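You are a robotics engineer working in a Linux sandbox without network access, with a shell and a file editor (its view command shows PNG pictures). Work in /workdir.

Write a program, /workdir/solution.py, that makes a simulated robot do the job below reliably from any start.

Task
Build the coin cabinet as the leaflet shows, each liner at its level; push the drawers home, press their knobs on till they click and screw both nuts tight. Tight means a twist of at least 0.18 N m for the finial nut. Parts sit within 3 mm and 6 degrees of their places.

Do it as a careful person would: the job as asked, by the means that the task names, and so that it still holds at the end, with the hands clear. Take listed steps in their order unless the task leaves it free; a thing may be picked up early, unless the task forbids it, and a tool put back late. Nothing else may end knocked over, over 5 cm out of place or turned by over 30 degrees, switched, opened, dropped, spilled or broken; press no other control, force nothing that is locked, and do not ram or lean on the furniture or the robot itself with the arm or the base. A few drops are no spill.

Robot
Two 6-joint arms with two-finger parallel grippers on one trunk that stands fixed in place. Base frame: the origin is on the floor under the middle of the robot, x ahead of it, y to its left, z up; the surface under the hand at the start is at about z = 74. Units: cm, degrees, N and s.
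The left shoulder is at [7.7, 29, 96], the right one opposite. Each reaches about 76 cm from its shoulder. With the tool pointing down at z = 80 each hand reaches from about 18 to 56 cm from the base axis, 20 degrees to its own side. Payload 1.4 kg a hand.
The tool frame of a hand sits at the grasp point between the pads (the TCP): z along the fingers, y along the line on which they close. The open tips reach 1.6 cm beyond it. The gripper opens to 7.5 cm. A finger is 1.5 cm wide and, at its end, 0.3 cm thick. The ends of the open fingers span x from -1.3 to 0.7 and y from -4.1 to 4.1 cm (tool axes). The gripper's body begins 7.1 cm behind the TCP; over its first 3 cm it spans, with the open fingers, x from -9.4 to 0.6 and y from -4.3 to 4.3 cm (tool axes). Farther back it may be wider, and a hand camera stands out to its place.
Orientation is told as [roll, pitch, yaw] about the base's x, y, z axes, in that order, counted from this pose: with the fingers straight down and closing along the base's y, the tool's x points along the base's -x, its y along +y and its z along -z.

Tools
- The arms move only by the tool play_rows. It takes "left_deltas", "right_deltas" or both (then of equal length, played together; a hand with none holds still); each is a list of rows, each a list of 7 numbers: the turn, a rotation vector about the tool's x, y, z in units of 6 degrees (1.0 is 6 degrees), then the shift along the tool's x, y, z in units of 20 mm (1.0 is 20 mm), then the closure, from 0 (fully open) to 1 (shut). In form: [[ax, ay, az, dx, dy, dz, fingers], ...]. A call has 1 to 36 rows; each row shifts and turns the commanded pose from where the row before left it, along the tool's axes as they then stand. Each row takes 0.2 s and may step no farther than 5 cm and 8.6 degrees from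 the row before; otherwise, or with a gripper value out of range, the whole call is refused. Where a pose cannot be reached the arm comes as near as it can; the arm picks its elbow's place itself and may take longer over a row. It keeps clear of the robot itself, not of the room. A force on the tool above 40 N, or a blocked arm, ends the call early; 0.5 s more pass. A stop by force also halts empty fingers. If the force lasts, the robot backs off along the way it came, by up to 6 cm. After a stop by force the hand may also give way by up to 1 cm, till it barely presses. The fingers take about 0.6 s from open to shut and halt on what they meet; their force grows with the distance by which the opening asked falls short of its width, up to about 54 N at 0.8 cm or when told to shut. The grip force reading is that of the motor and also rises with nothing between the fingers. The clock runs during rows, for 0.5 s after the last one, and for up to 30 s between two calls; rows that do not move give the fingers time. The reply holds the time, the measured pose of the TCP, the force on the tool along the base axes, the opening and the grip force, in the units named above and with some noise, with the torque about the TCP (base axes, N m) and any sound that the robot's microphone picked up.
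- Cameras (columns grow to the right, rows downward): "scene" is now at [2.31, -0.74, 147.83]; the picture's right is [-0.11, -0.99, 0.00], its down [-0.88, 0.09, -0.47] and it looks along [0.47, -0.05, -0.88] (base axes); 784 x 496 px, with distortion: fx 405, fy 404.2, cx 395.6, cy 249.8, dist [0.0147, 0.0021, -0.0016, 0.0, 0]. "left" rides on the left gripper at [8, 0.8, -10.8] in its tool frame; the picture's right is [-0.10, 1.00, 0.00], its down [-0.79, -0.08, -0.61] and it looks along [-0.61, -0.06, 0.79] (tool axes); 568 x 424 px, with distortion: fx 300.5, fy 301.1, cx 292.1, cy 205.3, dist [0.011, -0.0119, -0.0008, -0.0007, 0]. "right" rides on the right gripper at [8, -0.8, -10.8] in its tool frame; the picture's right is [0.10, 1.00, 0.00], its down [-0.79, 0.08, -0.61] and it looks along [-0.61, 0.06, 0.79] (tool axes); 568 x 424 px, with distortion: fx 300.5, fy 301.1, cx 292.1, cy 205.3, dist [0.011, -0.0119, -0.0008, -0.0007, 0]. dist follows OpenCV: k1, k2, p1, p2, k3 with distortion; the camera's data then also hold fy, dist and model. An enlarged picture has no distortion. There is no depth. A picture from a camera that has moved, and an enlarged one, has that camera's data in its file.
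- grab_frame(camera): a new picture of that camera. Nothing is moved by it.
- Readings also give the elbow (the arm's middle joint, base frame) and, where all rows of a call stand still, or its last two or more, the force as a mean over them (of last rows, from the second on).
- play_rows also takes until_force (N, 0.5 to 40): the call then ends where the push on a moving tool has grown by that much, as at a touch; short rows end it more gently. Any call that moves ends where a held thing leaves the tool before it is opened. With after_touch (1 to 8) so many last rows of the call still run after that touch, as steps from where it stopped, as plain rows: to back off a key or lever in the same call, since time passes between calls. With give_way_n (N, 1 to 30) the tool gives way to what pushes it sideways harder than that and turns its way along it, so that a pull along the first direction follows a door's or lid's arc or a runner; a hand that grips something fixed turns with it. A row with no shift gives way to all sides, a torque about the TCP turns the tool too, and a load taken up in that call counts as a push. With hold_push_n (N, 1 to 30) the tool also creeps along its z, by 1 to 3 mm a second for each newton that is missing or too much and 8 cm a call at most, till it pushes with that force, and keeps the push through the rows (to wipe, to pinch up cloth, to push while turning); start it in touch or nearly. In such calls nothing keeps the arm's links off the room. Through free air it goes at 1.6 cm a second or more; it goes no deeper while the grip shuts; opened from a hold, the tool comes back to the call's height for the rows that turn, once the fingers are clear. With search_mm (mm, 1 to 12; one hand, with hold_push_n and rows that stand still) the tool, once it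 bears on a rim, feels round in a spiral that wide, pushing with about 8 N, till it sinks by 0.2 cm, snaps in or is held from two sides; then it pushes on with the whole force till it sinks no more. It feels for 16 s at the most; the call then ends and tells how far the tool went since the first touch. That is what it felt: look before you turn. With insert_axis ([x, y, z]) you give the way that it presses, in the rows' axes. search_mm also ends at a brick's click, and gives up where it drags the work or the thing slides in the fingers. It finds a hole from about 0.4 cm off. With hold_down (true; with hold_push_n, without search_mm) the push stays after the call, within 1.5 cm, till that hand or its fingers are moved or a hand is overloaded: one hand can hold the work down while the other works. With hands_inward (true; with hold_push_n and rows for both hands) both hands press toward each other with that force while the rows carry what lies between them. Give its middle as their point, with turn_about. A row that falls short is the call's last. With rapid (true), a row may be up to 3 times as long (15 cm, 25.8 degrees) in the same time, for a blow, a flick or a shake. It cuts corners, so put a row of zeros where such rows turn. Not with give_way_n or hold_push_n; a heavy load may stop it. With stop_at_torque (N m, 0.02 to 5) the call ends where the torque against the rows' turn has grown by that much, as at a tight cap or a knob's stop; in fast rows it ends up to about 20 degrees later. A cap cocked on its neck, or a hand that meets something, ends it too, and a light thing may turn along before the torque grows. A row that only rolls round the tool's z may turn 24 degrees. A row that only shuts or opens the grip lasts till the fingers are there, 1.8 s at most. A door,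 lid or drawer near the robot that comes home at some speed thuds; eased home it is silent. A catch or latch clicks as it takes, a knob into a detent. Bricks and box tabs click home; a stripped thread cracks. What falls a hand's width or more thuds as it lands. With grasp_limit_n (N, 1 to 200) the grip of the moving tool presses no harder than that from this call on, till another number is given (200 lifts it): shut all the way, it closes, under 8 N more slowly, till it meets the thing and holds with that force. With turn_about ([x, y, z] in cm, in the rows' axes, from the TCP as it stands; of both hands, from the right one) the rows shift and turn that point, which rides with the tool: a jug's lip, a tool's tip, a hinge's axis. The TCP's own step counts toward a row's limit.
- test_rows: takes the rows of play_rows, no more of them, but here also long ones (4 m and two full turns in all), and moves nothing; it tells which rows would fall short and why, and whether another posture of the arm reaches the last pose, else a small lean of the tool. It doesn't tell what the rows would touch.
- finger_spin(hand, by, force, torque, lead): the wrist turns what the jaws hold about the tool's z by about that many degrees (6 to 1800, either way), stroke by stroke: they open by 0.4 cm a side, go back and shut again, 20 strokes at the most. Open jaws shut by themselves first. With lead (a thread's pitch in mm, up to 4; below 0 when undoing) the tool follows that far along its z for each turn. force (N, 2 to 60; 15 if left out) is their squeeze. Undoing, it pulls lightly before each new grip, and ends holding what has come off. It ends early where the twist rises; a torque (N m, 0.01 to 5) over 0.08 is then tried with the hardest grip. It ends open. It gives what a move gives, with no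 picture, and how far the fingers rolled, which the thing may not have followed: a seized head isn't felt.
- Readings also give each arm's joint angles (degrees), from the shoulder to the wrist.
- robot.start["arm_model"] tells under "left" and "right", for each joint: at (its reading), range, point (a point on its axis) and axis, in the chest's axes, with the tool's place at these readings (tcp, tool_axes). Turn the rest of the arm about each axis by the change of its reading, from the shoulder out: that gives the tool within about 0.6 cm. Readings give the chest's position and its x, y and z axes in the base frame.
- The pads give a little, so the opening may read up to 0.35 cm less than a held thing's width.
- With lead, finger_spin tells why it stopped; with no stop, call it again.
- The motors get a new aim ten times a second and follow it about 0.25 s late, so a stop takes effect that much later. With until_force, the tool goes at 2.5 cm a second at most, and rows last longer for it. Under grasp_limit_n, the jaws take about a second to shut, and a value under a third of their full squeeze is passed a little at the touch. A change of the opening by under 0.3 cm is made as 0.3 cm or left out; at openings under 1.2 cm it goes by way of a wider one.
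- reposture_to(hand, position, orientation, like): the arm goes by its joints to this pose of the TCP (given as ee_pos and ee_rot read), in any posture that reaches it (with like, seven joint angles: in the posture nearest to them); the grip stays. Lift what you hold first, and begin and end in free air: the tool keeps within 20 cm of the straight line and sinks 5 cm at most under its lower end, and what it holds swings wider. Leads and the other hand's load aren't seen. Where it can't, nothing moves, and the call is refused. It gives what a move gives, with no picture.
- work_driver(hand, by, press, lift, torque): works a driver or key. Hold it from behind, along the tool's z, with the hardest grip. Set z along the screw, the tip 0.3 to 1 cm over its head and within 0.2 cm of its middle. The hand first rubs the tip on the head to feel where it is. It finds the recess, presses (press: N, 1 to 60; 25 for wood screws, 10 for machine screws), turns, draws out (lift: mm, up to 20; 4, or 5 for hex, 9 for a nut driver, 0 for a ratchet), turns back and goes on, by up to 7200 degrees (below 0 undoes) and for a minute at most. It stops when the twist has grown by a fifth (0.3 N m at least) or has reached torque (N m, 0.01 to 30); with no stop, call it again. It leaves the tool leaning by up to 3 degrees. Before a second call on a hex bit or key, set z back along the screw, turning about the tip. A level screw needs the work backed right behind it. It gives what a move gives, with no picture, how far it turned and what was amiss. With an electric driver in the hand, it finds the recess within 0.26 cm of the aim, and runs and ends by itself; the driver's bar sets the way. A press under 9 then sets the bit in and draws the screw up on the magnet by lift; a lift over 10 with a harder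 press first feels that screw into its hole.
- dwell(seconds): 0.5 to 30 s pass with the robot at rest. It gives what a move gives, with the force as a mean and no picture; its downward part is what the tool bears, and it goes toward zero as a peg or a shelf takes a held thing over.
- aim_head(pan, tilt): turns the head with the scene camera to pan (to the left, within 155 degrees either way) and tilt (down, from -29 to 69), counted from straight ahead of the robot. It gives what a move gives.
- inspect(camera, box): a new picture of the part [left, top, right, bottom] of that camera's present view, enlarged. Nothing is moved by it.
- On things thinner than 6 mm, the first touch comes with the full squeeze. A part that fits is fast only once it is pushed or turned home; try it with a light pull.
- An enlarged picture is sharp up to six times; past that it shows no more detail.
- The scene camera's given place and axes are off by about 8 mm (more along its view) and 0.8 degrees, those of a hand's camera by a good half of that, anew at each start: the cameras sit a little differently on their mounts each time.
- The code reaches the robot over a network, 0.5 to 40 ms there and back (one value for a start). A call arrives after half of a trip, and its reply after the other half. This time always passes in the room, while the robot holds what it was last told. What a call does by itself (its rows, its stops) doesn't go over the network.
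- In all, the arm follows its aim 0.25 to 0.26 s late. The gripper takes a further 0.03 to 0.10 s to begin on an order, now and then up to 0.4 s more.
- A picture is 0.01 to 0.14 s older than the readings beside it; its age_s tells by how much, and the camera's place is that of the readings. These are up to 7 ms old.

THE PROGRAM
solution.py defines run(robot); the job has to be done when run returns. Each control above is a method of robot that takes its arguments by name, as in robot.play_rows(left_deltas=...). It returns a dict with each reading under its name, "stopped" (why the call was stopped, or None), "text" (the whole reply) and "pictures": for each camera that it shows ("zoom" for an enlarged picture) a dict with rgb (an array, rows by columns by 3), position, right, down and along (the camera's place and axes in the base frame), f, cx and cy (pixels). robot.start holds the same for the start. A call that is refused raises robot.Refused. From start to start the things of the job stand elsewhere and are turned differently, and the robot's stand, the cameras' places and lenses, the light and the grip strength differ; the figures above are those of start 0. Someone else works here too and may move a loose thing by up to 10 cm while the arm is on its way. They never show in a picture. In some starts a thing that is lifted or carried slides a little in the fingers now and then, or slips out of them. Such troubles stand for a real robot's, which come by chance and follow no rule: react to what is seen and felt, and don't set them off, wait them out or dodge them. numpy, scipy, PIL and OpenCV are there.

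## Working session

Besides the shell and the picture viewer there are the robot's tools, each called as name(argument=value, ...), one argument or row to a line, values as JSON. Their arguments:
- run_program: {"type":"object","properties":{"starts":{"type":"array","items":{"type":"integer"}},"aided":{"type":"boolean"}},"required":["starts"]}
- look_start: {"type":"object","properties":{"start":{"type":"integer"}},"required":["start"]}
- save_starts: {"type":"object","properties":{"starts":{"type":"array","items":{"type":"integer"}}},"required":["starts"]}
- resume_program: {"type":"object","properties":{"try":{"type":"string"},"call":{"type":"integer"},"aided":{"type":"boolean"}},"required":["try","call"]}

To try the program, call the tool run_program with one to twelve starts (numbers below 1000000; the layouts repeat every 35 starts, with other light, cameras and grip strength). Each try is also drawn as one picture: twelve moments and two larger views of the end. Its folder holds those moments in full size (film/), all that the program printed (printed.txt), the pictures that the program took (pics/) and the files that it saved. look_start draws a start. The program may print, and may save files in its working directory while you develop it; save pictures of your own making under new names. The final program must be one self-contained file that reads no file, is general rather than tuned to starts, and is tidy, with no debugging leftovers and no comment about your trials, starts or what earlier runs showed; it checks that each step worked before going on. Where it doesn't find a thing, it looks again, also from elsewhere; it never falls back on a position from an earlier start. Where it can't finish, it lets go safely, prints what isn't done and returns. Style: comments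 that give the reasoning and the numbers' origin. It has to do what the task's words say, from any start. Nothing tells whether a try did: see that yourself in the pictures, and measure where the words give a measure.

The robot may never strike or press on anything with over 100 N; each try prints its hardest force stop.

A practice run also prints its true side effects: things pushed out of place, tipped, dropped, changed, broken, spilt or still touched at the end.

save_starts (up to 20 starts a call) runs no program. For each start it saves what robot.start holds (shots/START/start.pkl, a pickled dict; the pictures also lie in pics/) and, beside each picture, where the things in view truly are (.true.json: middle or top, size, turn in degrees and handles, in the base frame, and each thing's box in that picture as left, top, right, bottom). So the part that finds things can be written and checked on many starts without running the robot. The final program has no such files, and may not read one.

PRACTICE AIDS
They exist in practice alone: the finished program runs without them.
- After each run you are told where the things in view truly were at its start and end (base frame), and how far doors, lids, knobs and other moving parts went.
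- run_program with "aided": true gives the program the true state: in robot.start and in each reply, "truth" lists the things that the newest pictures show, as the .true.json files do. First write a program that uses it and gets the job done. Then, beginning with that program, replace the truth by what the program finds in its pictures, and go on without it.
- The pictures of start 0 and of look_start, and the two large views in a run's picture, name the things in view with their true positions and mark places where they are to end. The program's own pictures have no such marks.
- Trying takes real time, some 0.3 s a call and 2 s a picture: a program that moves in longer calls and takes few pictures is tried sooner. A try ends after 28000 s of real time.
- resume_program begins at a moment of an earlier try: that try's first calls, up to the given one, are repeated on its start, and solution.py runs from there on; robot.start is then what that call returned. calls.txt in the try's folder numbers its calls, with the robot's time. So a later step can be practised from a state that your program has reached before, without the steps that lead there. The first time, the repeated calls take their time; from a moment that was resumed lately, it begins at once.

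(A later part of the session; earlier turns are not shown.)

```bash
cd /workdir; cat src/e_find.py src/h_bench.py
```

```text
# ---------------------------------------------------------------------------
# Finding things with no idea where they are: the head's pictures are redrawn as seen from
# straight above, and each part's upper face is tried at every place and turn.
# ---------------------------------------------------------------------------
MAP_CORNER, MAP_SIZE, MAP_STEP, POOL = np.array([12.0, -64.0]), (720, 1280), 0.1, 4
# Colours as log(red / green), log(blue / green) and log(green), less those of the table top,
# which takes out the light's and the camera's cast.
COLOURS = {'mahogany': (0.37, 0.0, -0.72), 'tray': (-0.13, 0.2, 0.0), 'green': (-0.76, -0.05, -0.27),
           'red': (0.73, 0.19, -0.9), 'blue': (-0.53, 0.75, -0.57), 'orange': (0.34, -0.47, -0.38)}
# For each kind: the height of the face that is searched for, and its colour.
FACES = {'left tray': (TRAY_HEIGHT, 'tray'), 'right tray': (TRAY_HEIGHT, 'tray'), 'plinth': (PLINTH_HEIGHT, 'mahogany'),
         'top': (TOP_THICKNESS, 'mahogany'), 'left side': (SIDE_HEIGHT, 'mahogany'), 'right side': (SIDE_HEIGHT, 'mahogany'),
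         'back': (11.5, None), 'drawer': (1.2, None), 'board': (4.0, 'mahogany'),
         **{colour: (0.55, colour) for colour in WELL_RADII}}


def log_colour(rgb):
    red, green, blue = np.moveaxis(np.log(np.asarray(rgb, np.float32) + 4), -1, 0)
    return np.stack([red - green, blue - green, green], -1)


def likeness(colour, name):
    return np.exp(-0.5 * (((colour - np.float32(COLOURS[name])) / np.float32((0.1, 0.1, 0.5))) ** 2).sum(-1))


def cell_of(xy):
    return (np.asarray(xy)[..., :2] - MAP_CORNER) / MAP_STEP


def fill_hull(image, pixels, value=1):
    """Paint the convex hull of (column, row) points."""
    hull = cv2.convexHull(np.rint(np.clip(pixels, -5000, 5000) * 8).astype(np.int32))
    cv2.fillConvexPoly(image, hull, value, cv2.LINE_8, 3)


class Overview:
    """The head camera's pictures of the whole table, coarsest first."""

    def __init__(self, views):
        self.views, self.eye = views, views[0].camera.world[:3, 3]
        self.maps, self.table = {}, 0
        colour = self.from_above(TABLE_Z)[::5, ::5].reshape(-1, 3)
        wood = (colour[:, 0] > 0.15) & (colour[:, 0] < 0.55) & (colour[:, 1] < -0.25) & (colour[:, 2] > 4.2)
        self.maps, self.table = {}, np.median(colour[wood], 0)

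    def from_above(self, level):
        level = round(level, 1)
        if level not in self.maps:
            # The way from the table into a picture is smooth: it is worked out at every 8th cell.
            cells = np.moveaxis(np.mgrid[3.5:MAP_SIZE[0]:8, 3.5:MAP_SIZE[1]:8], 0, -1)
            points = np.dstack([cells * MAP_STEP + MAP_CORNER, np.full(cells.shape[:2], level)])
            rgb = np.zeros(MAP_SIZE + (3,), np.uint8)
            for view in self.views:
                pixels = cv2.resize(view.project(points)[0].astype(np.float32), MAP_SIZE[::-1])
                shown = cv2.remap(view.usable, pixels, None, cv2.INTER_NEAREST) > 0
                np.copyto(rgb, view.sample(view.rgb, pixels), where=shown[..., None])
            self.maps[level] = np.where(rgb.any(2, keepdims=True), log_colour(rgb) - self.table, np.float32(0))
        return self.maps[level]

    def flattened(self, points, level):
        """The cells, as (column, row), on which points fall in the view from above."""
        return cell_of(self.eye + (points - self.eye) * ((level - self.eye[2]) / (points[:, 2:] - self.eye[2])))[:, ::-1]

    def layers(self, level, material):
        """Pooled maps of edges in 8 directions, then of the material, then of its absence."""
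        colour = self.from_above(level)
        smooth = cv2.GaussianBlur(colour * np.float32((1.5, 1.5, 1)), (0, 0), 1.0)
        dx, dy = (cv2.Sobel(smooth, -1, *order, scale=1 / 8) for order in ((0, 1), (1, 0)))
        xx, yy, xy = ((a * b) @ np.ones(3, np.float32) for a, b in ((dx, dx), (dy, dy), (dx, dy)))
        layers = []
        for k in range(8):
            c, s = math.cos(k * np.pi / 8), math.sin(k * np.pi / 8)
            across, along = s * s * xx - 2 * s * c * xy + c * c * yy, c * c * xx + 2 * s * c * xy + s * s * yy
            edge = np.clip((np.sqrt(np.abs(across)) - np.sqrt(np.abs(along)) - 0.015) / 0.04, 0, 1)
            layers.append(cv2.dilate(edge, np.ones((7, 7))))
        like = cv2.blur(likeness(colour, material), (5, 5)) if material else 0 * xx
        return np.rint(100 * np.array(layers + [like, 1 - like])[:, ::POOL, ::POOL]).astype(np.int16)

    def guesses(self, kind, foot, yaws, count, near=None):
        """The poses at which the kind's upper face matches best, within near = (point, radius)."""
        shape, (height, material) = SHAPES[kind], FACES[kind]
        on_face = np.flatnonzero(np.abs(shape.points[:, 2] - height) < 1e-6)
        on_face = on_face[np.linspace(0, len(on_face) - 1, 90).astype(int)]
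        lo, hi = shape.points[on_face, :2].min(0), shape.points[on_face, :2].max(0)
        inset = np.minimum(0.8, (hi - lo) / 2)
        rim = np.array([(a, b) for a in np.linspace(0, 1, 9) for b in np.linspace(0, 1, 9) if {a, b} & {0, 1}])
        spots = np.vstack([shape.points[on_face, :2], lo + inset + rim * (hi - lo - 2 * inset), lo - 0.8 + rim * (hi - lo + 1.6)])
        headings = np.arctan2(shape.along[on_face, 1], shape.along[on_face, 0])
        pad = 66
        layers = np.pad(self.layers(foot + height, material), ((0, 0), (pad, pad), (pad, pad)))
        rows, columns = np.array(MAP_SIZE) // POOL
        scores = np.zeros((len(yaws), rows, columns), np.int16)
        for score, yaw in zip(scores, np.radians(yaws)):
            cells = np.rint(spots @ turn(yaw * EZ)[:2, :2].T / (MAP_STEP * POOL)).astype(int) + pad
            which = np.r_[np.rint((headings + yaw) * 8 / np.pi).astype(int) % 8, [8] * len(rim), [9] * len(rim)]
            for k, (i, j) in zip(which, cells):
                score += layers[k, i:i + rows, j:j + columns]
        places = np.moveaxis(np.mgrid[:rows, :columns], 0, -1) * MAP_STEP * POOL + MAP_CORNER
        if near is not None:
            scores[:, np.linalg.norm(places - near[0][:2], axis=-1) > near[1]] = 0
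        found = []
        for _ in range(count):
            k, i, j = np.unravel_index(scores.argmax(), scores.shape)
            found.append(flat_pose(*places[i, j], foot, yaws[k]))
            scores[np.abs(wrap(yaws - yaws[k])) < 15, max(i - 4, 0):i + 5, max(j - 4, 0):j + 5] = 0
        return found

    def coloured(self, part):
        """Whether a liner has its own colour; the other parts are told apart by their shapes."""
        if part.kind not in WELL_RADII:
            return True
        spots = [(x, y, 0.55) for x in (-3.5, -0.8, 0.8, 3.5) for y in (-4.5, -1.7, 1.7, 4.5)]
        view = self.views[0]
        colour = log_colour(view.sample(view.rgb, view.project(at(part.world, spots))[0])) - self.table
        return max(WELL_RADII, key=lambda name: likeness(colour, name).sum()) == part.kind

    def brass(self, level, known):
        """How much each cell looks like brass: as red as the table, far less blue, and not dark."""
        colour = cv2.GaussianBlur(self.from_above(level), (0, 0), 0.8)
        mask = np.clip((-colour[..., 1] - 0.15) / 0.2, 0, 1) * np.clip((0.3 - colour[..., 0]) / 0.08, 0, 1)
        mask *= colour[..., 2] > -1.2
        # The glints are white; they lie inside the patches.
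        mask = cv2.morphologyEx(mask, cv2.MORPH_CLOSE, cv2.getStructuringElement(cv2.MORPH_ELLIPSE, (7, 7)))
        for body in known:
            for lo, hi in zip(body.shape.lo, body.shape.hi):
                fill_hull(mask, self.flattened(at(body.world, corners(lo - 0.1, hi + 0.1)), level), 0)
        return mask

    def silhouette(self, body, level, corner, size):
        patch = np.zeros(size, np.float32)
        ring = np.array([(math.cos(a), math.sin(a), 0) for a in np.linspace(0, 2 * np.pi, 16, endpoint=False)])
        rings = [self.flattened(at(body.world, r * ring + z * EZ), level) - corner[::-1] for z, r in body.shape.profile]
        for a, b in zip(rings, rings[1:]):
            fill_hull(patch, np.vstack([a, b]))
        return patch

    def explain(self, mask, level, body):
        """Shift a round part onto the brass near it. Returns how well they agree, from 0 to 1."""
        corner = np.rint(self.flattened(at(body.T, [(0, 0, 0.8)]), level)[0, ::-1]).astype(int) - 30
        patch = self.silhouette(body, level, corner, (61, 61))
        window = cv2.getRectSubPix(mask, (77, 77), tuple(float(c) for c in corner[::-1] + 30))
        # Brass just outside of the silhouette speaks against it as much as a gap inside.
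        halo = cv2.dilate(patch, cv2.getStructuringElement(cv2.MORPH_ELLIPSE, (13, 13))) - patch
        inside, outside = (cv2.matchTemplate(window, image, cv2.TM_CCORR) for image in (patch, halo))
        _, agreement, _, (j, i) = cv2.minMaxLoc(inside / (patch.sum() + outside))
        body.T = shifted(body.T, (np.array([i, j, 8]) - 8) * MAP_STEP)
        return agreement


def sheet_corners(view, table):
    """The leaflet's corners in the picture, clockwise from the top left: the topmost large white patch."""
    colour = log_colour(cv2.blur(view.rgb, (2, 2))) - table
    white = (colour[..., 1] > 0.25) & (colour[..., 2] > -0.1) & (np.abs(colour[..., 0] + 0.15) < 0.2) & (view.usable > 0)
    white = cv2.morphologyEx(white.astype(np.uint8), cv2.MORPH_OPEN, np.ones((3, 3)))
    outlines = cv2.findContours(cv2.dilate(white, np.ones((2, 2))), cv2.RETR_EXTERNAL, cv2.CHAIN_APPROX_SIMPLE)[0]
    large = [o for o in outlines if cv2.contourArea(o) > 3000]
    if not large:
        return None
    hull = cv2.convexHull(min(large, key=lambda o: o[:, 0, 1].min()))
    quad = cv2.approxPolyN(hull.astype(np.float32), 4).reshape(4, 2)
    return quad[np.argsort(np.arctan2(*(quad - quad.mean(0)).T[::-1]))]


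# The leaflet is an A3 sheet that leans back by 30 degrees. The parts boxes of its steps 4 to 7
# show each level's liner at these places, in cm from the top left corner.
SHEET, SHEET_LEAN = (42.0, 29.7), 30
LINER_ICONS = ((29.2, 3.9), (37.3, 3.9), (4.9, 12.6), (13.0, 12.6))


def liner_order(view, quad):
    """The liners' colours from the lowest drawer up; quad holds the sheet's corners in the view."""
    H = cv2.getPerspectiveTransform(np.float32([(0, 0), (1, 0), (1, 1), (0, 1)]) * np.float32(SHEET), np.float32(quad))
    # Hue and strength of the printed colours against the white paper, as in log_colour.
    prints = {'green': (-0.7, -0.2), 'red': (1.0, 0.0), 'blue': (-0.5, 0.55), 'orange': (0.55, -0.7)}
    match = []
    for icon in LINER_ICONS:
        spots = np.dstack(np.meshgrid(np.linspace(-1.1, 0.9, 21), np.linspace(-0.8, 0.8, 17))) + icon
        colour = log_colour(view.sample(view.rgb, cv2.perspectiveTransform(spots, H))).reshape(-1, 3)
        tint = colour[:, :2] - np.median(colour[:, :2], 0)
        tint = tint[np.argsort(-np.linalg.norm(tint, axis=1))[:25]].mean(0)
        match.append(unit(list(prints.values())) @ unit(tint))
    levels, colours = linear_sum_assignment(match, maximize=True)
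    sure = np.array(match)[levels, colours].min() > 0.6
    return [list(prints)[k] for k in colours] if sure else None
# ---------------------------------------------------------------------------
# The bench: what lies where, kept up to date by looking
# ---------------------------------------------------------------------------
class Part(Body):
    def __init__(self, kind, name=None):
        super().__init__(name or kind, SHAPES[kind])
        self.kind, self.found = kind, False

    @property
    def middle(self):
        return at(self.world, self.shape.corners.mean(0))


def lying(x, y, z, yaw):
    """The pose of a knob that lies on the level z, its pin pointing along yaw."""
    return flat_pose(x, y, z + 0.9, yaw) @ pose((0.55, 0, 0), rot(EY, -90))


def resting(shift, angle):
    """The doubt in the pose of a thing that stands flat on something."""
    return spread((shift, shift, 0.04), (0.3, 0.3, angle))


# The trays have places for these kinds: the tray, then x, y, z and turn on it.
SIDE_HOLDERS = ('left tray', [(10.0, y, TRAY_HEIGHT, yaw) for y in both(9) for yaw in both(90)])
HOLDERS = {'left side': SIDE_HOLDERS, 'right side': SIDE_HOLDERS, 'back': ('left tray', [(15.2, 0, TRAY_HEIGHT, 0)]),
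           'drawer': ('left tray', [(x, y, TRAY_HEIGHT, 0) for x in (-15.5, -3.1) for y in (7.5, -7.5)]),
           'top': ('right tray', [(10.8, 7.2, TOP_REST, 0)]), 'board': ('right tray', [(15.25, -9.54, TRAY_HEIGHT, 0)])}
SEEN = 0.7      # the share of its visible outline that a part must show to count as being there


class Bench:
    def __init__(self, robot):
        self.robot = robot
        self.arms = self.left, self.right = Arm(robot, 'left', 1), Arm(robot, 'right', -1)
        self.left.other, self.right.other = self.right, self.left
        self.head, self.wide, self.order = Body('head camera'), None, None
        self.trays = {kind: Part(kind) for kind in ('left tray', 'right tray')}
        self.plinth, self.back, self.top, self.board = (Part(kind) for kind in ('plinth', 'back', 'top', 'board'))
        self.sides = [Part('left side'), Part('right side')]
        self.liners = {colour: Part(colour, colour + ' liner') for colour in WELL_RADII}
        self.drawers, self.knobs, self.nuts = ([Part(kind, f'{kind} {i + 1}') for i in range(n)]
                                               for kind, n in (('drawer', 4), ('knob', 4), ('nut', 2)))
        self.parts = [*self.liners.values(), self.top, self.plinth, *self.sides, self.back, *self.drawers,
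                      self.board, *self.nuts, *self.knobs]
        # The table, the plate that carries the arms, and the head's mast.
        self.fixtures = {'table': Body('table', slab((0, 120), both(100), (TABLE_Z - 10, TABLE_Z))),
                         'plate': Body('plate', slab((-25, 15.6), both(42), (84, 90.2))),
                         'mast': Body('mast', slab((-10, 7), both(9), (60, 155)))}

    def things(self, *but):
        """All that stands on the table and whose place is known."""
        return [p for p in [*self.trays.values(), *self.parts] if p.found and not any(b in but for b in p.lineage())]

    def obstacles(self, *but):
        return self.things(*but) + list(self.fixtures.values())

    def level_at(self, point):
        """The height of what a thing lies on at this point: a tray or the table."""
        for tray in self.trays.values():
            if tray.found and np.all(np.abs(at(inv(tray.T), point)[:2]) < tray.shape.hi[0, :2]):
                return TABLE_Z + TRAY_HEIGHT
        return TABLE_Z

    def head_view(self, points=None):
        if points is None:
            picture = self.robot.grab_frame(camera='scene')['pictures']['scene']
            if self.wide is None:
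                self.head.T = camera_pose(picture)
            view = self.wide = View(picture, self.head)
        else:
            view = enlarged(self.robot, 'scene', self.wide, points)
        for arm in self.arms:
            view.cover_balls(*arm.balls())
        fill_hull(view.usable, view.project(corners((0, -42, 90), (15.9, 42, 90.4)))[0], 0)
        return view

    def overview(self):
        """The whole table, and the part within the arms' reach in twelve enlarged pieces."""
        wide = self.head_view()
        pixels = np.clip(wide.project(corners((17, -56, 75), (72, 58, 88)))[0], 0, wide.size)
        columns, rows = (np.linspace(lo, hi, n + 1) for lo, hi, n in zip(pixels.min(0), pixels.max(0), (4, 3)))
        return Overview([wide] + [self.head_view(wide.on_level(corners(lo, hi), TABLE_Z)) for lo, hi in (
            ((columns[i], rows[j]), (columns[i + 1], rows[j + 1])) for i in range(4) for j in range(3))])

    def spot(self, part, starts, overview, doubt=(0.4, 4), enough=SEEN):
        """Fit the part from each of the poses and keep the best fit, if it is good enough."""
        others, best = self.things(part), None
        for T in starts:
            part.T, part.cov = T, resting(*doubt)
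            outline = at(T, part.shape.corners)
            if len({self.level_at(corner) for corner in outline}) > 1:
                # It may lean on a tray's edge.
                part.cov = spread((doubt[0], doubt[0], 0.35), (2, 2, doubt[1]))
            views = sorted(overview.views[1:] or overview.views, key=lambda v: -v.shows(v.project(outline)[0]).sum())
            views = overview.views[:1] if part in self.trays.values() else views[:2]
            share, count = fit(views, [part], [part], others + [part])[part]
            crowded = any(np.linalg.norm(p.middle - part.middle) < 1.4 + 3 * (p.kind == part.kind == 'drawer') for p in others)
            log('   spot', part.name, part.T[:3, 3], round(yaw_of(part.T)), round(share, 2), count, crowded)  #DBG
            if share > enough and count >= 12 and not crowded and overview.coloured(part):
                # Each sample that finds no edge outweighs three that do.
                merit = count * (1 - 3 * (1 - share) / share)
                if best is None or merit > best[0]:
                    best = (merit, part.T)
                    part.share = share  #DBG
        part.found = best is not None
        if part.found:
            part.T, part.cov = best[1], part.cov * 0.2
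        return part.found

    def search(self, part, overview, near=None):
        """Look for a flat or upright part: first in its holder, then anywhere."""
        if part.kind in HOLDERS and self.trays[HOLDERS[part.kind][0]].found:
            tray, places = HOLDERS[part.kind]
            starts = [self.trays[tray].T @ flat_pose(*place) for place in places]
            # The drawers are alike and are numbered as they lie; the sides' holders are compared.
            groups = [[T] for T in starts] if part.kind == 'drawer' else [starts]
            if any(self.spot(part, group, overview, (0.15, 1.5)) for group in groups):
                return True
            near = near or (starts[0][:3, 3], 25)
        yaws = np.arange(0, 360 if part.kind in ('top', 'drawer') else 180, 5)
        for count in (4, 12):
            starts = []
            for T in overview.guesses(part.kind, TABLE_Z + 0.4, yaws, count, near):
                # The guess lies right in the picture; slide it along its ray onto what it stands on.
                face = at(T, FACES[part.kind][0] * EZ)
                rise = self.level_at(at(T, part.shape.corners.mean(0))) - T[2, 3]
                starts.append(shifted(T, (face - overview.eye) * rise / (face - overview.eye)[2]))
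            if part.kind in ('left side', 'right side', 'board'):
                starts += [T @ flat_pose(0, 0, 0, 180) for T in starts]
            if self.spot(part, starts, overview):
                return True
        return False

    def search_brass(self, overview):
        """Explain the patches of brass by the nuts and knobs that are still missing."""
        level = TABLE_Z + 1.6
        mask = overview.brass(level, [p for p in self.things() if p not in self.trays.values()])
        holders = [self.trays['right tray'].T @ pose((x, y, TRAY_HEIGHT + 0.68)) for x, y in KNOB_HOLDERS]
        while missing := [p for p in self.nuts + self.knobs if not p.found]:
            _, most, _, (j, i) = cv2.minMaxLoc(cv2.GaussianBlur(mask, (0, 0), 7))
            if most < 0.45:
                return
            ray = np.r_[MAP_CORNER + np.array([i, j]) * MAP_STEP, level] - overview.eye
            foot = self.level_at(overview.eye + ray)
            x, y, _ = overview.eye + ray * (foot + 1.0 - overview.eye[2]) / ray[2]
            options = [('nut', flat_pose(x, y, foot, 0))] + [('knob', lying(x, y, foot, yaw)) for yaw in range(0, 360, 15)]
            options += [('knob', T) for T in holders if math.hypot(T[0, 3] - x, T[1, 3] - y) < 0.8]
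            ranked = []
            for kind, T in options:
                probe = Body(kind, SHAPES[kind], T)
                # Where a holder explains the patch about as well, the knob stands in it.
                ranked.append((overview.explain(mask, level, probe) + 0.04 * (kind == 'knob' and T[2, 2] > 0.9), probe))
            ranked.sort(key=lambda entry: -entry[0])
            best, probe = ranked[0]
            log('  brass', round(x, 1), round(y, 1), [(p.name, '%.2f' % a, p.T[:3, 2].round(1)) for a, p in ranked[:3]])  #DBG
            part = next((p for p in missing if p.kind == probe.name), None)
            starts = [p.T for agreement, p in ranked[:5] if p.name == probe.name and agreement > best - 0.04]
            if part and best > 0.55 and self.spot(part, starts, overview, (0.05, 4), 0.4):
                patch = overview.silhouette(part, level, np.zeros(2), MAP_SIZE)
                mask[cv2.dilate(patch, np.ones((5, 5))) > 0] = 0
            else:
                cv2.circle(mask, (j, i), 10, 0, -1)

    def calibrate(self, views, seen):
        """The parts' known sizes and levels tell the true height and tilt of the head's camera."""
        self.head.cov = spread((0.01, 0.01, 1.2), (0.8, 0.8, 0.01))
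        for part in seen:
            part.cov = part.cov + spread((1.5, 1.5, 0), (0, 0, 1))
        fit(views, seen, [self.head] + seen, seen, [])
        for body in [self.head] + seen:
            body.cov = body.found_cov * 0.1 + spread(0.02, 0.02)
        log('calibrated', gap(self.head.T, self.head_given) * (1, 1, 1, 57, 57, 57))  #DBG

    def find_trays(self, overview):
        """The trays, which have to be known first. The liners and the top show where the right one is."""
        kit = [*self.liners.values(), self.top]
        for part in kit:
            foot = TABLE_Z + (TOP_REST if part is self.top else TRAY_HEIGHT)
            part.T = overview.guesses(part.kind, foot, np.arange(0, 360 if part is self.top else 180, 5), 1)[0]
            part.cov = spread((0.3, 0.3, 0.3), (0.5, 0.5, 2))
        for views in (overview.views[:1], overview.views[1:]):
            self.calibrate(views, kit)
        overview = Overview(overview.views)
        near = (np.mean([p.middle for p in kit], 0), 15)
        for tray in reversed(self.trays.values()):
            self.spot(tray, overview.guesses(tray.kind, TABLE_Z, np.arange(-4, 5), 6, near), overview, (0.4, 1), 0.35)
            # The left tray stands level with the right one.
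            near = (at(tray.T, (0, 56.5, 0)), 3)
        # The wall is 35 cm to the right of the right tray's middle.
        self.fixtures['wall'] = Body('wall', slab(both(70), (-60, -34.5), (0, 100)), self.trays['right tray'].T.copy())
        return overview

    def read_leaflet(self, overview):
        quad = sheet_corners(overview.views[0], overview.table)
        if quad is None:
            return
        right, left = overview.views[0].on_level(quad[2:], TABLE_Z)
        across = unit(left - right)
        T = pose((left + right) / 2, np.c_[np.cross(across, EZ), across, EZ] @ rot(EY, SHEET_LEAN))
        self.fixtures['leaflet'] = Body('leaflet', slab((-0.8, 8), both(SHEET[0] / 2 + 1), (0, SHEET[1] + 1)), T)
        points = overview.eye + 80 * overview.views[0].rays(quad)
        view = self.head_view(points)
        self.order = liner_order(view, view.project(points)[0])

    def faces_front(self, part, plate, view):
        """Whether brass shows at this point of the part's front; None if that face is out of sight."""
        point, eye = at(part.world, [plate]), view.camera.world[:3, 3]
        pixel = view.project(point)[0]
        if unit(eye - point[0]) @ part.world[:3, 0] > -0.12 or hidden(point, eye, self.things(part))[0] or not view.shows(pixel)[0]:
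            return None
        spots = view.project(at(part.world, plate + np.linspace(-1.8, 1.8, 19)[:, None] * EY))[0]
        # Mahogany is much redder than it is green; brass is not.
        return np.median(log_colour(view.sample(view.rgb, spots))[..., 0]) < 0.52

    def orient_plinth(self):
        """Turn the plinth's frame so that its brass plate is in front. Returns whether that could be seen."""
        view = self.head_view(at(self.plinth.T, corners((-7, -9, 0), (7, 9, 2))))
        for _ in range(2):
            brass = self.faces_front(self.plinth, np.array([-6.68, 0, 0.86]), view)
            if not brass:
                self.plinth.T = self.plinth.T @ flat_pose(0, 0, 0, 180)
            if brass is not None:
                return True
        return False

    def survey(self, overview):
        """Check that the loose parts are where they were last seen, and search for those that are not."""
        first = not all(tray.found for tray in self.trays.values())
        if first:
            self.head_given = self.head.T.copy()  #DBG
            overview = self.find_trays(overview)
        if self.order is None:
            self.read_leaflet(overview)
        for part in self.parts:
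            if part.found and part.parent is None:
                self.spot(part, [part.T], overview, (0.2, 2), 0.5)
        for part in self.parts:
            if not part.found and part.kind in FACES:
                self.search(part, overview)
        if first:
            self.calibrate(overview.views[1:], self.things())
            overview = Overview(overview.views)
        self.search_brass(overview)

    def look(self, arm, focus, head=False, close=False, enough=0.5):
        """Measure the bodies in focus, and the hand's pose with them. Returns whether they are there.

        The things around are measured too: they steady the hand's pose. head adds an enlarged
        picture from the head's camera, close one from the hand's.
        """
        points = np.vstack([at(b.world, b.shape.corners) for b in focus])
        views = [arm.view()]
        if close:
            views.append(arm.view(at(focus[0].world, corners(focus[0].shape.bounds[0] - 1, focus[0].shape.bounds[1] + 1))))
        if head:
            views.append(self.head_view(points))
        self.views = views
        return self.measure(arm, views, focus, enough)

    def measure(self, arm, views, focus, enough=0.5):
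        things, middle = self.things(), at(arm.tool.T, (0, 0, 3))
        around = [p for p in things if p not in focus and not isinstance(p.shape, Turned) and p.parent is not arm.other.tool]
        around.sort(key=lambda p: box_distance(at(inv(p.world), [middle]), *(b[None] for b in p.shape.bounds))[0, 0])
        seen = focus + around[:6]
        # What is built into something else moves with it, unless it is in focus.
        roots = [p.lineage()[-1] for p in seen]
        free = list(dict.fromkeys([arm.tool, *focus, *roots, self.head]))
        J = arm.expect()
        before = [(b.T, b.cov) for b in free]
        standing = [p for p in seen if arm.tool not in p.lineage()]
        shares = fit(views, seen, free, things, [(standing, [arm.tool])] + [([b], [b]) for b in focus])
        good = all(shares[b][0] > enough and shares[b][1] >= 12 for b in focus)
        log(' look', arm.name, good, 'hand', gap(arm.tool.T, before[0][0]) * (1, 1, 1, 57, 57, 57), *[f'| {b.name} {shares[b][0]:.2f}/{shares[b][1]} {gap(b.T, before[free.index(b)][0]) * (1, 1, 1, 57, 57, 57)}' for b in focus], '|', *['%d' % (100 * shares[p][0]) for p in around[:6]])  #DBG
        snap(views, seen, things)  #DBG
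        if good:
            arm.learn(J)
        for body, (T, cov) in zip(free, before):
            if not good:
                body.T = T
            elif isinstance(body, Part) and body not in self.trays.values():
                body.cov = body.found_cov + spread(0.04, 0.2)
        return good
```

```bash
cd /workdir; cat src/i_grips.py; cat dev/lib.py dev/world.py dev/p2.py dev/s1.py dev/mk.sh; ls dev runs v | head -150
```

```text
# ---------------------------------------------------------------------------
# Ways to hold each part, and the choice of arm, grip and, if need be, a place to change grip
# ---------------------------------------------------------------------------
BACK_OFF = 2.8      # cm along the fingers from which a grip is approached, and by which it is left
SPARE = 0.4         # the least gap between an opened finger and the part


class Grip:
    """The tool's pose in a part's frame, the width between the fingers, and how much it is disliked."""

    def __init__(self, T, width, cost):
        self.T, self.width, self.cost = T, width, cost


def pinches(tips, across, tilts, width, cost=0.0, down=-EZ):
    """Grips that close along across and reach down to one of the tips, leaning by the tilts."""
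    grips = []
    for tip, tilt, y in itertools.product(tips, tilts, (across, -across)):
        z = rot(across, tilt) @ down
        # A leaning finger reaches the tip with its lower corner, 0.72 cm from its middle.
        end = tip + 0.72 * np.clip(tilt / 30, -1, 1) * np.cross(across, z)
        grips.append(Grip(pose(end - FINGERTIP * z, np.c_[np.cross(y, z), y, z]), width, cost + 0.3 * (tilt / 60) ** 2))
    return grips


def grip_table():
    leans = range(-75, 76, 15)
    # A side is held above its upper rail, the drawer's front above the liner.
    side = pinches([(x, 0, 9.5) for x in (-3.5, -1, 2)], EY, leans, 1.32)
    liner = pinches([(0, 0, 0.85)], EX, leans[1:-1], 0.42)
    table = {
        'plinth': [g for yaw in range(0, 180, 20) for g in
                   pinches([(0, y, 10.5) for y in both(ROD_Y)], rot(EZ, yaw) @ EY, (-60, -45, -25, 0, 25, 45, 60), 0.5)],
        'left side': side, 'right side': side,
        'back': pinches([(0, y, 9.4) for y in (-3, 0, 3)], EX, leans, 0.5),
        'drawer': [g for y in (-3.7, -2, 0, 2, 3.7) for g in pinches([(0.395, y, 1.15)], EX, leans[1:-1], 0.79, 0.03 * abs(y))]
        + pinches([(9.33, 0, 0.6)], EX, leans[2:-2], 0.48, 0.8)
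        + pinches([(x, y, 0.6) for x in (4, 7) for y in both(5.475)], EY, leans[2:-2], 0.51, 0.8),
        'top': pinches([(-0.83, 0, 1.45)], EX, leans[1:-1], 3.86) + pinches([(-0.83, 0, 1.45)], EY, leans[1:-1], 5.92, 0.1),
        'board': pinches([(0, y, 2.3) for y in (-2.5, 0, 2.5)], EX, leans[1:-1], 0.6),
        'nut': pinches([(0, 0, 0.35)], EY, (-60, -45, -30, 0, 30, 45, 60), 2.6),
        'knob': pinches([(-0.62, 0, 1.2)], EY, (-62, -55, -48, -40, -25, 0, 25, 40, 48, 55, 62), 1.8, down=-EX),
        **dict.fromkeys(WELL_RADII, liner)}
    for kind, grips in table.items():
        # Drop the grips for which the hand would run into the part itself.
        for grip in grips:
            balls, T = hand_balls(grip.width + 2 * SPARE), np.array([grip.T @ pose((0, 0, -d)) for d in (0, 1, 2)])
            grip.free = kind in ('nut', 'knob') or clearance(placed(balls, T), balls[:, 3], [Body(kind, SHAPES[kind])]).min() > 0.1
        table[kind] = [g for g in grips if g.free]
    return table


def twins(kind):
    """The turns about its own z after which a part of this kind looks the same."""
    count = 24 if kind in ('nut', 'knob') else 2 if kind == 'back' or kind in WELL_RADII else 1
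    return [flat_pose(0, 0, 0, 360 * i / count) for i in range(count)]


class Stop:
    """A pose in which a part is taken or left, the way out of it (cm, base axes), and its cost."""

    def __init__(self, T, out, cost=0.0, twin=None, skew=None):
        self.T, self.out, self.cost, self.twin, self.skew = T, np.asarray(out, float), cost, twin, skew


def tool_poses(stops, grips):
    """The hand's pose for each stop and grip, as (stops, grips, 4, 4)."""
    T = np.array([s.T for s in stops])[:, None] @ np.array([g.T for g in grips])
    for i, stop in enumerate(stops):
        if stop.skew is not None:
            T[i, :, :3, :3] = stop.skew @ T[i, :, :3, :3]
    return T


def ease(arm, stops, grips, bodies=None, most=300):
    """How well the arm can serve each stop with each grip: 0 at best, -inf if not at all.

    Without bodies only the joints are judged. With them, the most promising pairs are also checked
    for room: on the way in with the part, and on the way out with opened fingers.
    """
    T = tool_poses(stops, grips)
    out = np.array([s.out for s in stops])[:, None]
    keys = [T @ pose((0, 0, -d)) for d in (0, BACK_OFF / 2, BACK_OFF)] + [shifted(T, out * k) for k in (0.3, 0.65, 1)]
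    q, slack = arm.backward(np.stack(keys, 2))
    slack = np.where(np.abs(np.diff(q[:, :, [2, 1, 0, 3, 4, 5]], axis=2)).max((2, 3)) < 45, slack.min(2), -1)
    score = np.where(slack > 1.5, -3 * np.exp(-slack / 5), -np.inf) - np.array([s.cost for s in stops])[:, None]
    if bodies is None:
        return score
    # Each grip's best stops come first.
    order = np.argsort((np.argsort(np.argsort(-score, 0), 0) - 0.1 * score).ravel())[:most]
    pairs = np.array(np.unravel_index(order[np.isfinite(score.ravel()[order])], score.shape)).T
    checked = np.full(score.shape, -np.inf)
    widths = np.array([g.width for g in grips])
    for width in set(widths[pairs[:, 1]]):
        i, j = pairs[widths[pairs[:, 1]] == width].T
        room = arm.room(q[i, j].reshape(-1, 6), bodies, width + 2 * SPARE, wary=False).reshape(-1, 6).min(1)
        checked[i, j] = np.where(room > 0.05, score[i, j] - 2 * np.exp(-room / 0.25), -np.inf)
    return checked


def pick_stops(part, lift, skewed):
    """The ways to take the part where it is. A thin upright panel may be taken askew, to gain reach:
    under a light grip it rights itself between the fingers as it leaves its holder."""
    stops = [Stop(part.world @ S, lift * EZ, twin=S) for S in twins(part.kind)]
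    if skewed:
        T = part.world
        along = T[:3, 0] if 'side' in part.kind else T[:3, 1]
        skews = [(rot(axis, angle), abs(angle)) for axis in (along, EZ, unit(along + EZ), unit(along - EZ))
                 for angle in (-18, -14, -10, -5, 5, 10, 14, 18)]
        stops += [Stop(s.T, s.out, 0.4 + angle / 8, s.twin, R) for s in stops for R, angle in skews]
    return stops


class Move:
    """One carry: the arm, the grip, and the stops at its two ends."""

    def __init__(self, arm, grip, start, end, score):
        self.arm, self.grip, self.start, self.end, self.score = arm, grip, start, end, score


def best_move(arms, grips, starts, ends, bodies, later, spots):
    """The best carry from one of the starts to one of the ends, or the first of two by way of a spot.

    bodies are in the way at the start, later at the ends; spots() lists free places on the table.
    """
    dislike = np.array([g.cost for g in grips])
    take = {arm: ease(arm, starts, grips, bodies) - dislike for arm in arms}
    leave = {arm: ease(arm, ends, grips, later) for arm in arms}
    moves = []
    for arm in arms:
        total = take[arm].max(0) + leave[arm].max(0)
        j = total.argmax()
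        moves.append(Move(arm, grips[j], starts[take[arm][:, j].argmax()], ends[leave[arm][:, j].argmax()], total[j]))
    # A change of grip costs about as much as a joint right at its limit.
    detour = 3.0
    if max(m.score for m in moves) < -detour - 1 and (places := spots()):
        def totals(stops, obstacles):
            """Per stop the score of the best pair of carries, and the arm and grip of the first."""
            first, second = np.full((2, len(stops), len(arms), len(grips)), -np.inf)
            for k, arm in enumerate(arms):
                before, after = take[arm].max(0), leave[arm].max(0) - dislike
                used = np.flatnonzero(np.isfinite(np.maximum(before, after)))
                if len(used):
                    there = ease(arm, stops, [grips[j] for j in used], obstacles, 500)
                    first[:, k, used], second[:, k, used] = before[used] + there, after[used] + there
            first, second = first.reshape(len(stops), -1), second.reshape(len(stops), -1)
            return first.max(1) + second.max(1) - detour, first.argmax(1)

        rough = totals(places, None)[0]
        ranked = [places[i] for i in np.argsort(-rough) if np.isfinite(rough[i])]
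        for batch in (ranked[:24], ranked[24:120:4], ranked[120::12][:24]):
            if batch:
                total, first = totals(batch, bodies)
                i = total.argmax()
                k, j = divmod(first[i], len(grips))
                moves.append(Move(arms[k], grips[j], starts[take[arms[k]][:, j].argmax()], batch[i], total[i]))
                if total[i] > -detour - 4:
                    break
    move = max(moves, key=lambda m: m.score)
    return move if np.isfinite(move.score) else None
import glob,os
for f in sorted(glob.glob('/workdir/src/*.py')):
    if f.split('/')[-1]<os.environ.get('UPTO','y'): exec(compile(open(f).read(),f,'exec'))
np.set_printoptions(precision=2,suppress=True,linewidth=170)
VERB=0
def log(*a):
    if VERB: print(*a)
def snap(*a,**k): pass
def draw(view,bodies,blockers=None,sc=1):
    im=view.rgb[...,::-1].copy(); im[view.usable==0]=im[view.usable==0]//2+np.uint8([60,0,0])
    im=cv2.resize(im,None,fx=sc,fy=sc,interpolation=cv2.INTER_CUBIC)
    for b in bodies:
        t=Trace(view,b,blockers if blockers is not None else bodies,4)
        if not t.count: continue
        way,w=t.match(1.0)
        for p,a,c in zip(t.pixels,way,w):
            cv2.circle(im,tuple(int(v) for v in np.rint(((p+0.5)*sc-0.5)*16)),16,(0,255,0) if abs(a)<1.2 and c>0.15 else (255,0,255),-1,cv2.LINE_AA,4)
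    return im
def tile(ims,cols,name):
    h=max(i.shape[0] for i in ims); w=max(i.shape[1] for i in ims)
    T=[np.pad(i,((0,h-i.shape[0]),(0,w-i.shape[1]),(0,0))) for i in ims]
    while len(T)%cols: T.append(T[0]*0)
    cv2.imwrite(f'/workdir/v/{name}.png',np.vstack([np.hstack(T[i:i+cols]) for i in range(0,len(T),cols)]))
class Fake:
    """Serves the head pictures of a recorded survey; zooms are cut from the recorded tiles."""
        s.start,L=pickle.load(open(path,'rb')); s.P=[]
        for l in L:
            p=dict(l['pic']); p['rgb']=cv2.imdecode(p['rgb'],1); s.P.append(p)
        s.read=L[0]['read']; s.cam=Body('c',T=camera_pose(s.P[0])); s.V=[View(p,s.cam) for p in s.P]
    def grab_frame(s,camera): return {'pictures':{'scene':s.P[0]}}
    def inspect(s,camera,box):
        p=s.P[0]; k=784/(box[2]-box[0]); z={**{n:p[n] for n in('position','right','down','along')},'f':p['f']*k,'cx':(p['cx']-box[0])*k,'cy':(p['cy']-box[1])*k,'rgb':np.zeros((496,784,3),np.uint8)}
        v=View(z,s.cam); g=np.dstack(np.meshgrid(np.arange(3.5,784,8),np.arange(3.5,496,8))); X=(s.cam.T[:3,3]+50*v.rays(g.reshape(-1,2))).reshape(62,98,3)
        for w in s.V:
            px=cv2.resize(w.project(X)[0].astype(np.float32),(784,496)); np.copyto(z['rgb'],w.sample(w.rgb,px),where=w.shows(px)[...,None])
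        return {'pictures':{'zoom':z}}
exec(open('/workdir/dev/lib.py').read())
def world(i,dx=0,dy=0):
    r=type('R',(),{})(); r.start=pickle.load(open(f'shots/{i}/start.pkl','rb')); B=(Job if 'Job' in globals() else Bench)(r)
    L=pickle.load(open(f'v/lay{i}.pkl','rb'))
    for p in B.parts+list(B.trays.values()): p.found,p.T=L[p.name]; p.T=shifted(p.T,(dx,dy,0))
    B.fixtures['wall']=Body('wall', slab(both(70), (-60, -34.5), (0, 100)),shifted(L['wall'][1],(dx,dy,0)))
    B.fixtures['leaflet']=Body('leaflet', slab((-0.8, 8), both(SHEET[0] / 2 + 1), (0, SHEET[1] + 1)),shifted(L['leaflet'][1],(dx,dy,0)))
    for a in B.arms: a.q=a.aim=np.array([10*a.side,-30,95,80,0,0.]); a.tool.T=a.forward(a.q)[1]
    B.order=['green','red','blue','orange']
    return B
exec(open('/workdir/dev/world.py').read())
G=grip_table()
def f(m): return '   --  ' if m is None else '%s%5.1f ' % (m.arm.name[0],m.score)
def only(B,kind,ends,later):
    r=[(ease(a,ends,G[kind],later,120)-np.array([g.cost for g in G[kind]])).max() for a in B.arms]
    return '%4.1f/%4.1f '%tuple(max(x,-9.9) for x in r)
for dx,dy in eval(sys.argv[1]):
  print('dx,dy',dx,dy,'        Lside  Rside  back   drawer0-3                   knob0     knob3     top     nutL      nutR      board')
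  B=world(5,dx,dy+5); P0={p:p.T for p in B.parts}
  for x,y,yaw in eval(sys.argv[2]):
    for p in B.parts: p.parent=None; p.T=P0[p]
    C=B.plinth.T=flat_pose(x,y+dy,74,yaw); s=''
    def do(p,seat,out,lift,shorts=(0,)):
        ends=[Stop(shifted(C@seat@S,unit(out)*d),out-unit(out)*d,0.15*d) for S in twins(p.kind) for d in shorts]
        m=best_move(B.arms,G[p.kind],pick_stops(p,lift,p.kind in('back','board','left side','right side')),ends,B.obstacles(p),B.obstacles(p),lambda:[])
        p.T=C@seat; return f(m)
    for p,k in zip(B.sides,(1,-1)): s+=do(p,pose((0,6.5*k,1.2)),15.2*EZ,1.2)
    s+=do(B.back,pose((4.81,0,1.68)),12*EZ,3)
    for p,z,c in zip(B.drawers,DRAWER_LEVELS,B.order):
        B.liners[c].T=pose((4.94,0,.36)); B.liners[c].parent=p; s+=do(p,pose((-5.46,0,z+.3)),-10.2*C[:3,0],1.5,(1,2,3,4))
    for z in DRAWER_LEVELS[::3]:
        s+=only(B,'knob',[Stop(C@pose((-5.46,0,z+1.32),rot(EY,-90))@S,-1.2*C[:3,0]) for S in twins('knob')],B.obstacles())
    s+=do(B.top,pose((0,0,13.2)),3.2*EZ,1.5)+' '
    Gn=G['nut']; G['nut']=[g for g in Gn if g.cost==0]
    for k in (1,-1): s+=only(B,'nut',[Stop(C@pose((0,6.5*k,14.37))@S,2*EZ) for S in twins('nut')],B.obstacles())
    G['nut']=Gn
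    s+=do(B.board,pose((4.78,0,13.6)),1.4*EZ,1.8)
    print('%3d %3d %4d      '%(x,y,yaw),s,flush=True)
exec(open('/workdir/dev/lib.py').read())
import json
VERB=int(os.environ.get('V',0))
for i in map(int,sys.argv[1:]):
    r=Fake(glob.glob(f'runs/007_start{i}/log.pkl')[-1]); t=time.time(); B=Bench(r)
    for a in B.arms: a.read(r.read)
    o=B.overview(); t1=time.time(); B.survey(o); ok=B.orient_plinth()
    T=[x for f in glob.glob(f'shots/{i}/pics/*.true.json') for x in json.load(open(f))['things']]
    C=np.array([x['centre'] for x in T]); F=[p for p in B.parts if p.found and p.kind not in('nut','knob')]
    D=np.array([C[np.argmin(np.linalg.norm(C-p.middle,axis=1))]-p.middle for p in F]); A=np.c_[np.ones(len(F)),[p.middle[:2] for p in F]]
    res=D-A@np.linalg.lstsq(A,D,rcond=None)[0]
    print(i,'%.0f+%.0fs'%(t1-t,time.time()-t1),'missing',[p.name for p in B.parts if not p.found],''.join(c[0] for c in B.order or '?'),'plinth',ok,round(yaw_of(B.plinth.T)),'top',round(yaw_of(B.top.T)),'off',D.mean(0),'worst',F[np.abs(res).max(1).argmax()].name,np.abs(res).max().round(2),' '.join('%d'%(p.share*100) for p in B.parts if p.found),flush=True)
    r.V=r.P=None; B.wide=None; pickle.dump({p.name:(p.found,p.T) for p in B.parts+list(B.trays.values())}|{k:(1,b.T) for k,b in B.fixtures.items()},open(f'v/lay{i}.pkl','wb'))
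    ims=globals().setdefault('ims',[])
    for p in B.nuts+B.knobs:
        if p.found:
            v=max(o.views[1:],key=lambda v:-np.abs((v.project(p.middle)[0]-v.size/2)/v.size).max()); c=v.project(p.middle)[0]
            ims.append(cv2.getRectSubPix(draw(v,[p],sc=1),(90,90),tuple(map(float,c))))
        else: ims.append(np.zeros((90,90,3),np.uint8))
    tile(ims,12,'b')
    if VERB: tile([draw(o.views[k],B.things(),sc=1) for k in(2,3,5,6)],2,'a')
#!/bin/bash
# usage: mk.sh experiment.py : throw-away solution = libs + experiment
cd /workdir
{ echo "import itertools, math, pickle, sys, time"; echo "import cv2, numpy as np"; echo "from scipy.linalg import block_diag"; echo "from scipy.spatial.transform import Rotation"; cat src/a_math.py src/d_kin.py dev/ex.py $1; } > solution.py
dev:
G.json
e0.py
e1.py
e2.py
e3.py
e4.py
e5.py
ex.py
f1.py
g1.py
g2.py
g3.py
geo.py
k1.py
k2.py
k3.py
l1.py
l2.py
lib.py
mk.sh
p1.py
p2.py
s1.py
t1.py
t2.py
world.py

runs:
002_start1
004_start0
005_start0
006_start0
007_start0
007_start1
007_start10
007_start11
007_start2
007_start3
007_start4
007_start5
007_start6
007_start7
007_start8
007_start9
008_start0
009_start0
010_start0
011_start15
011_start5
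012_start5
013_start5

v:
a.png
b.png
camfit.pkl
lay0.pkl
lay1.pkl
lay10.pkl
lay11.pkl
lay2.pkl
lay3.pkl
lay4.pkl
lay5.pkl
lay6.pkl
lay7.pkl
lay8.pkl
lay9.pkl
m0.png
m12.png
m18.png
m24.png
m30.png
m6.png
o1.txt
o2.txt
state.pkl
```

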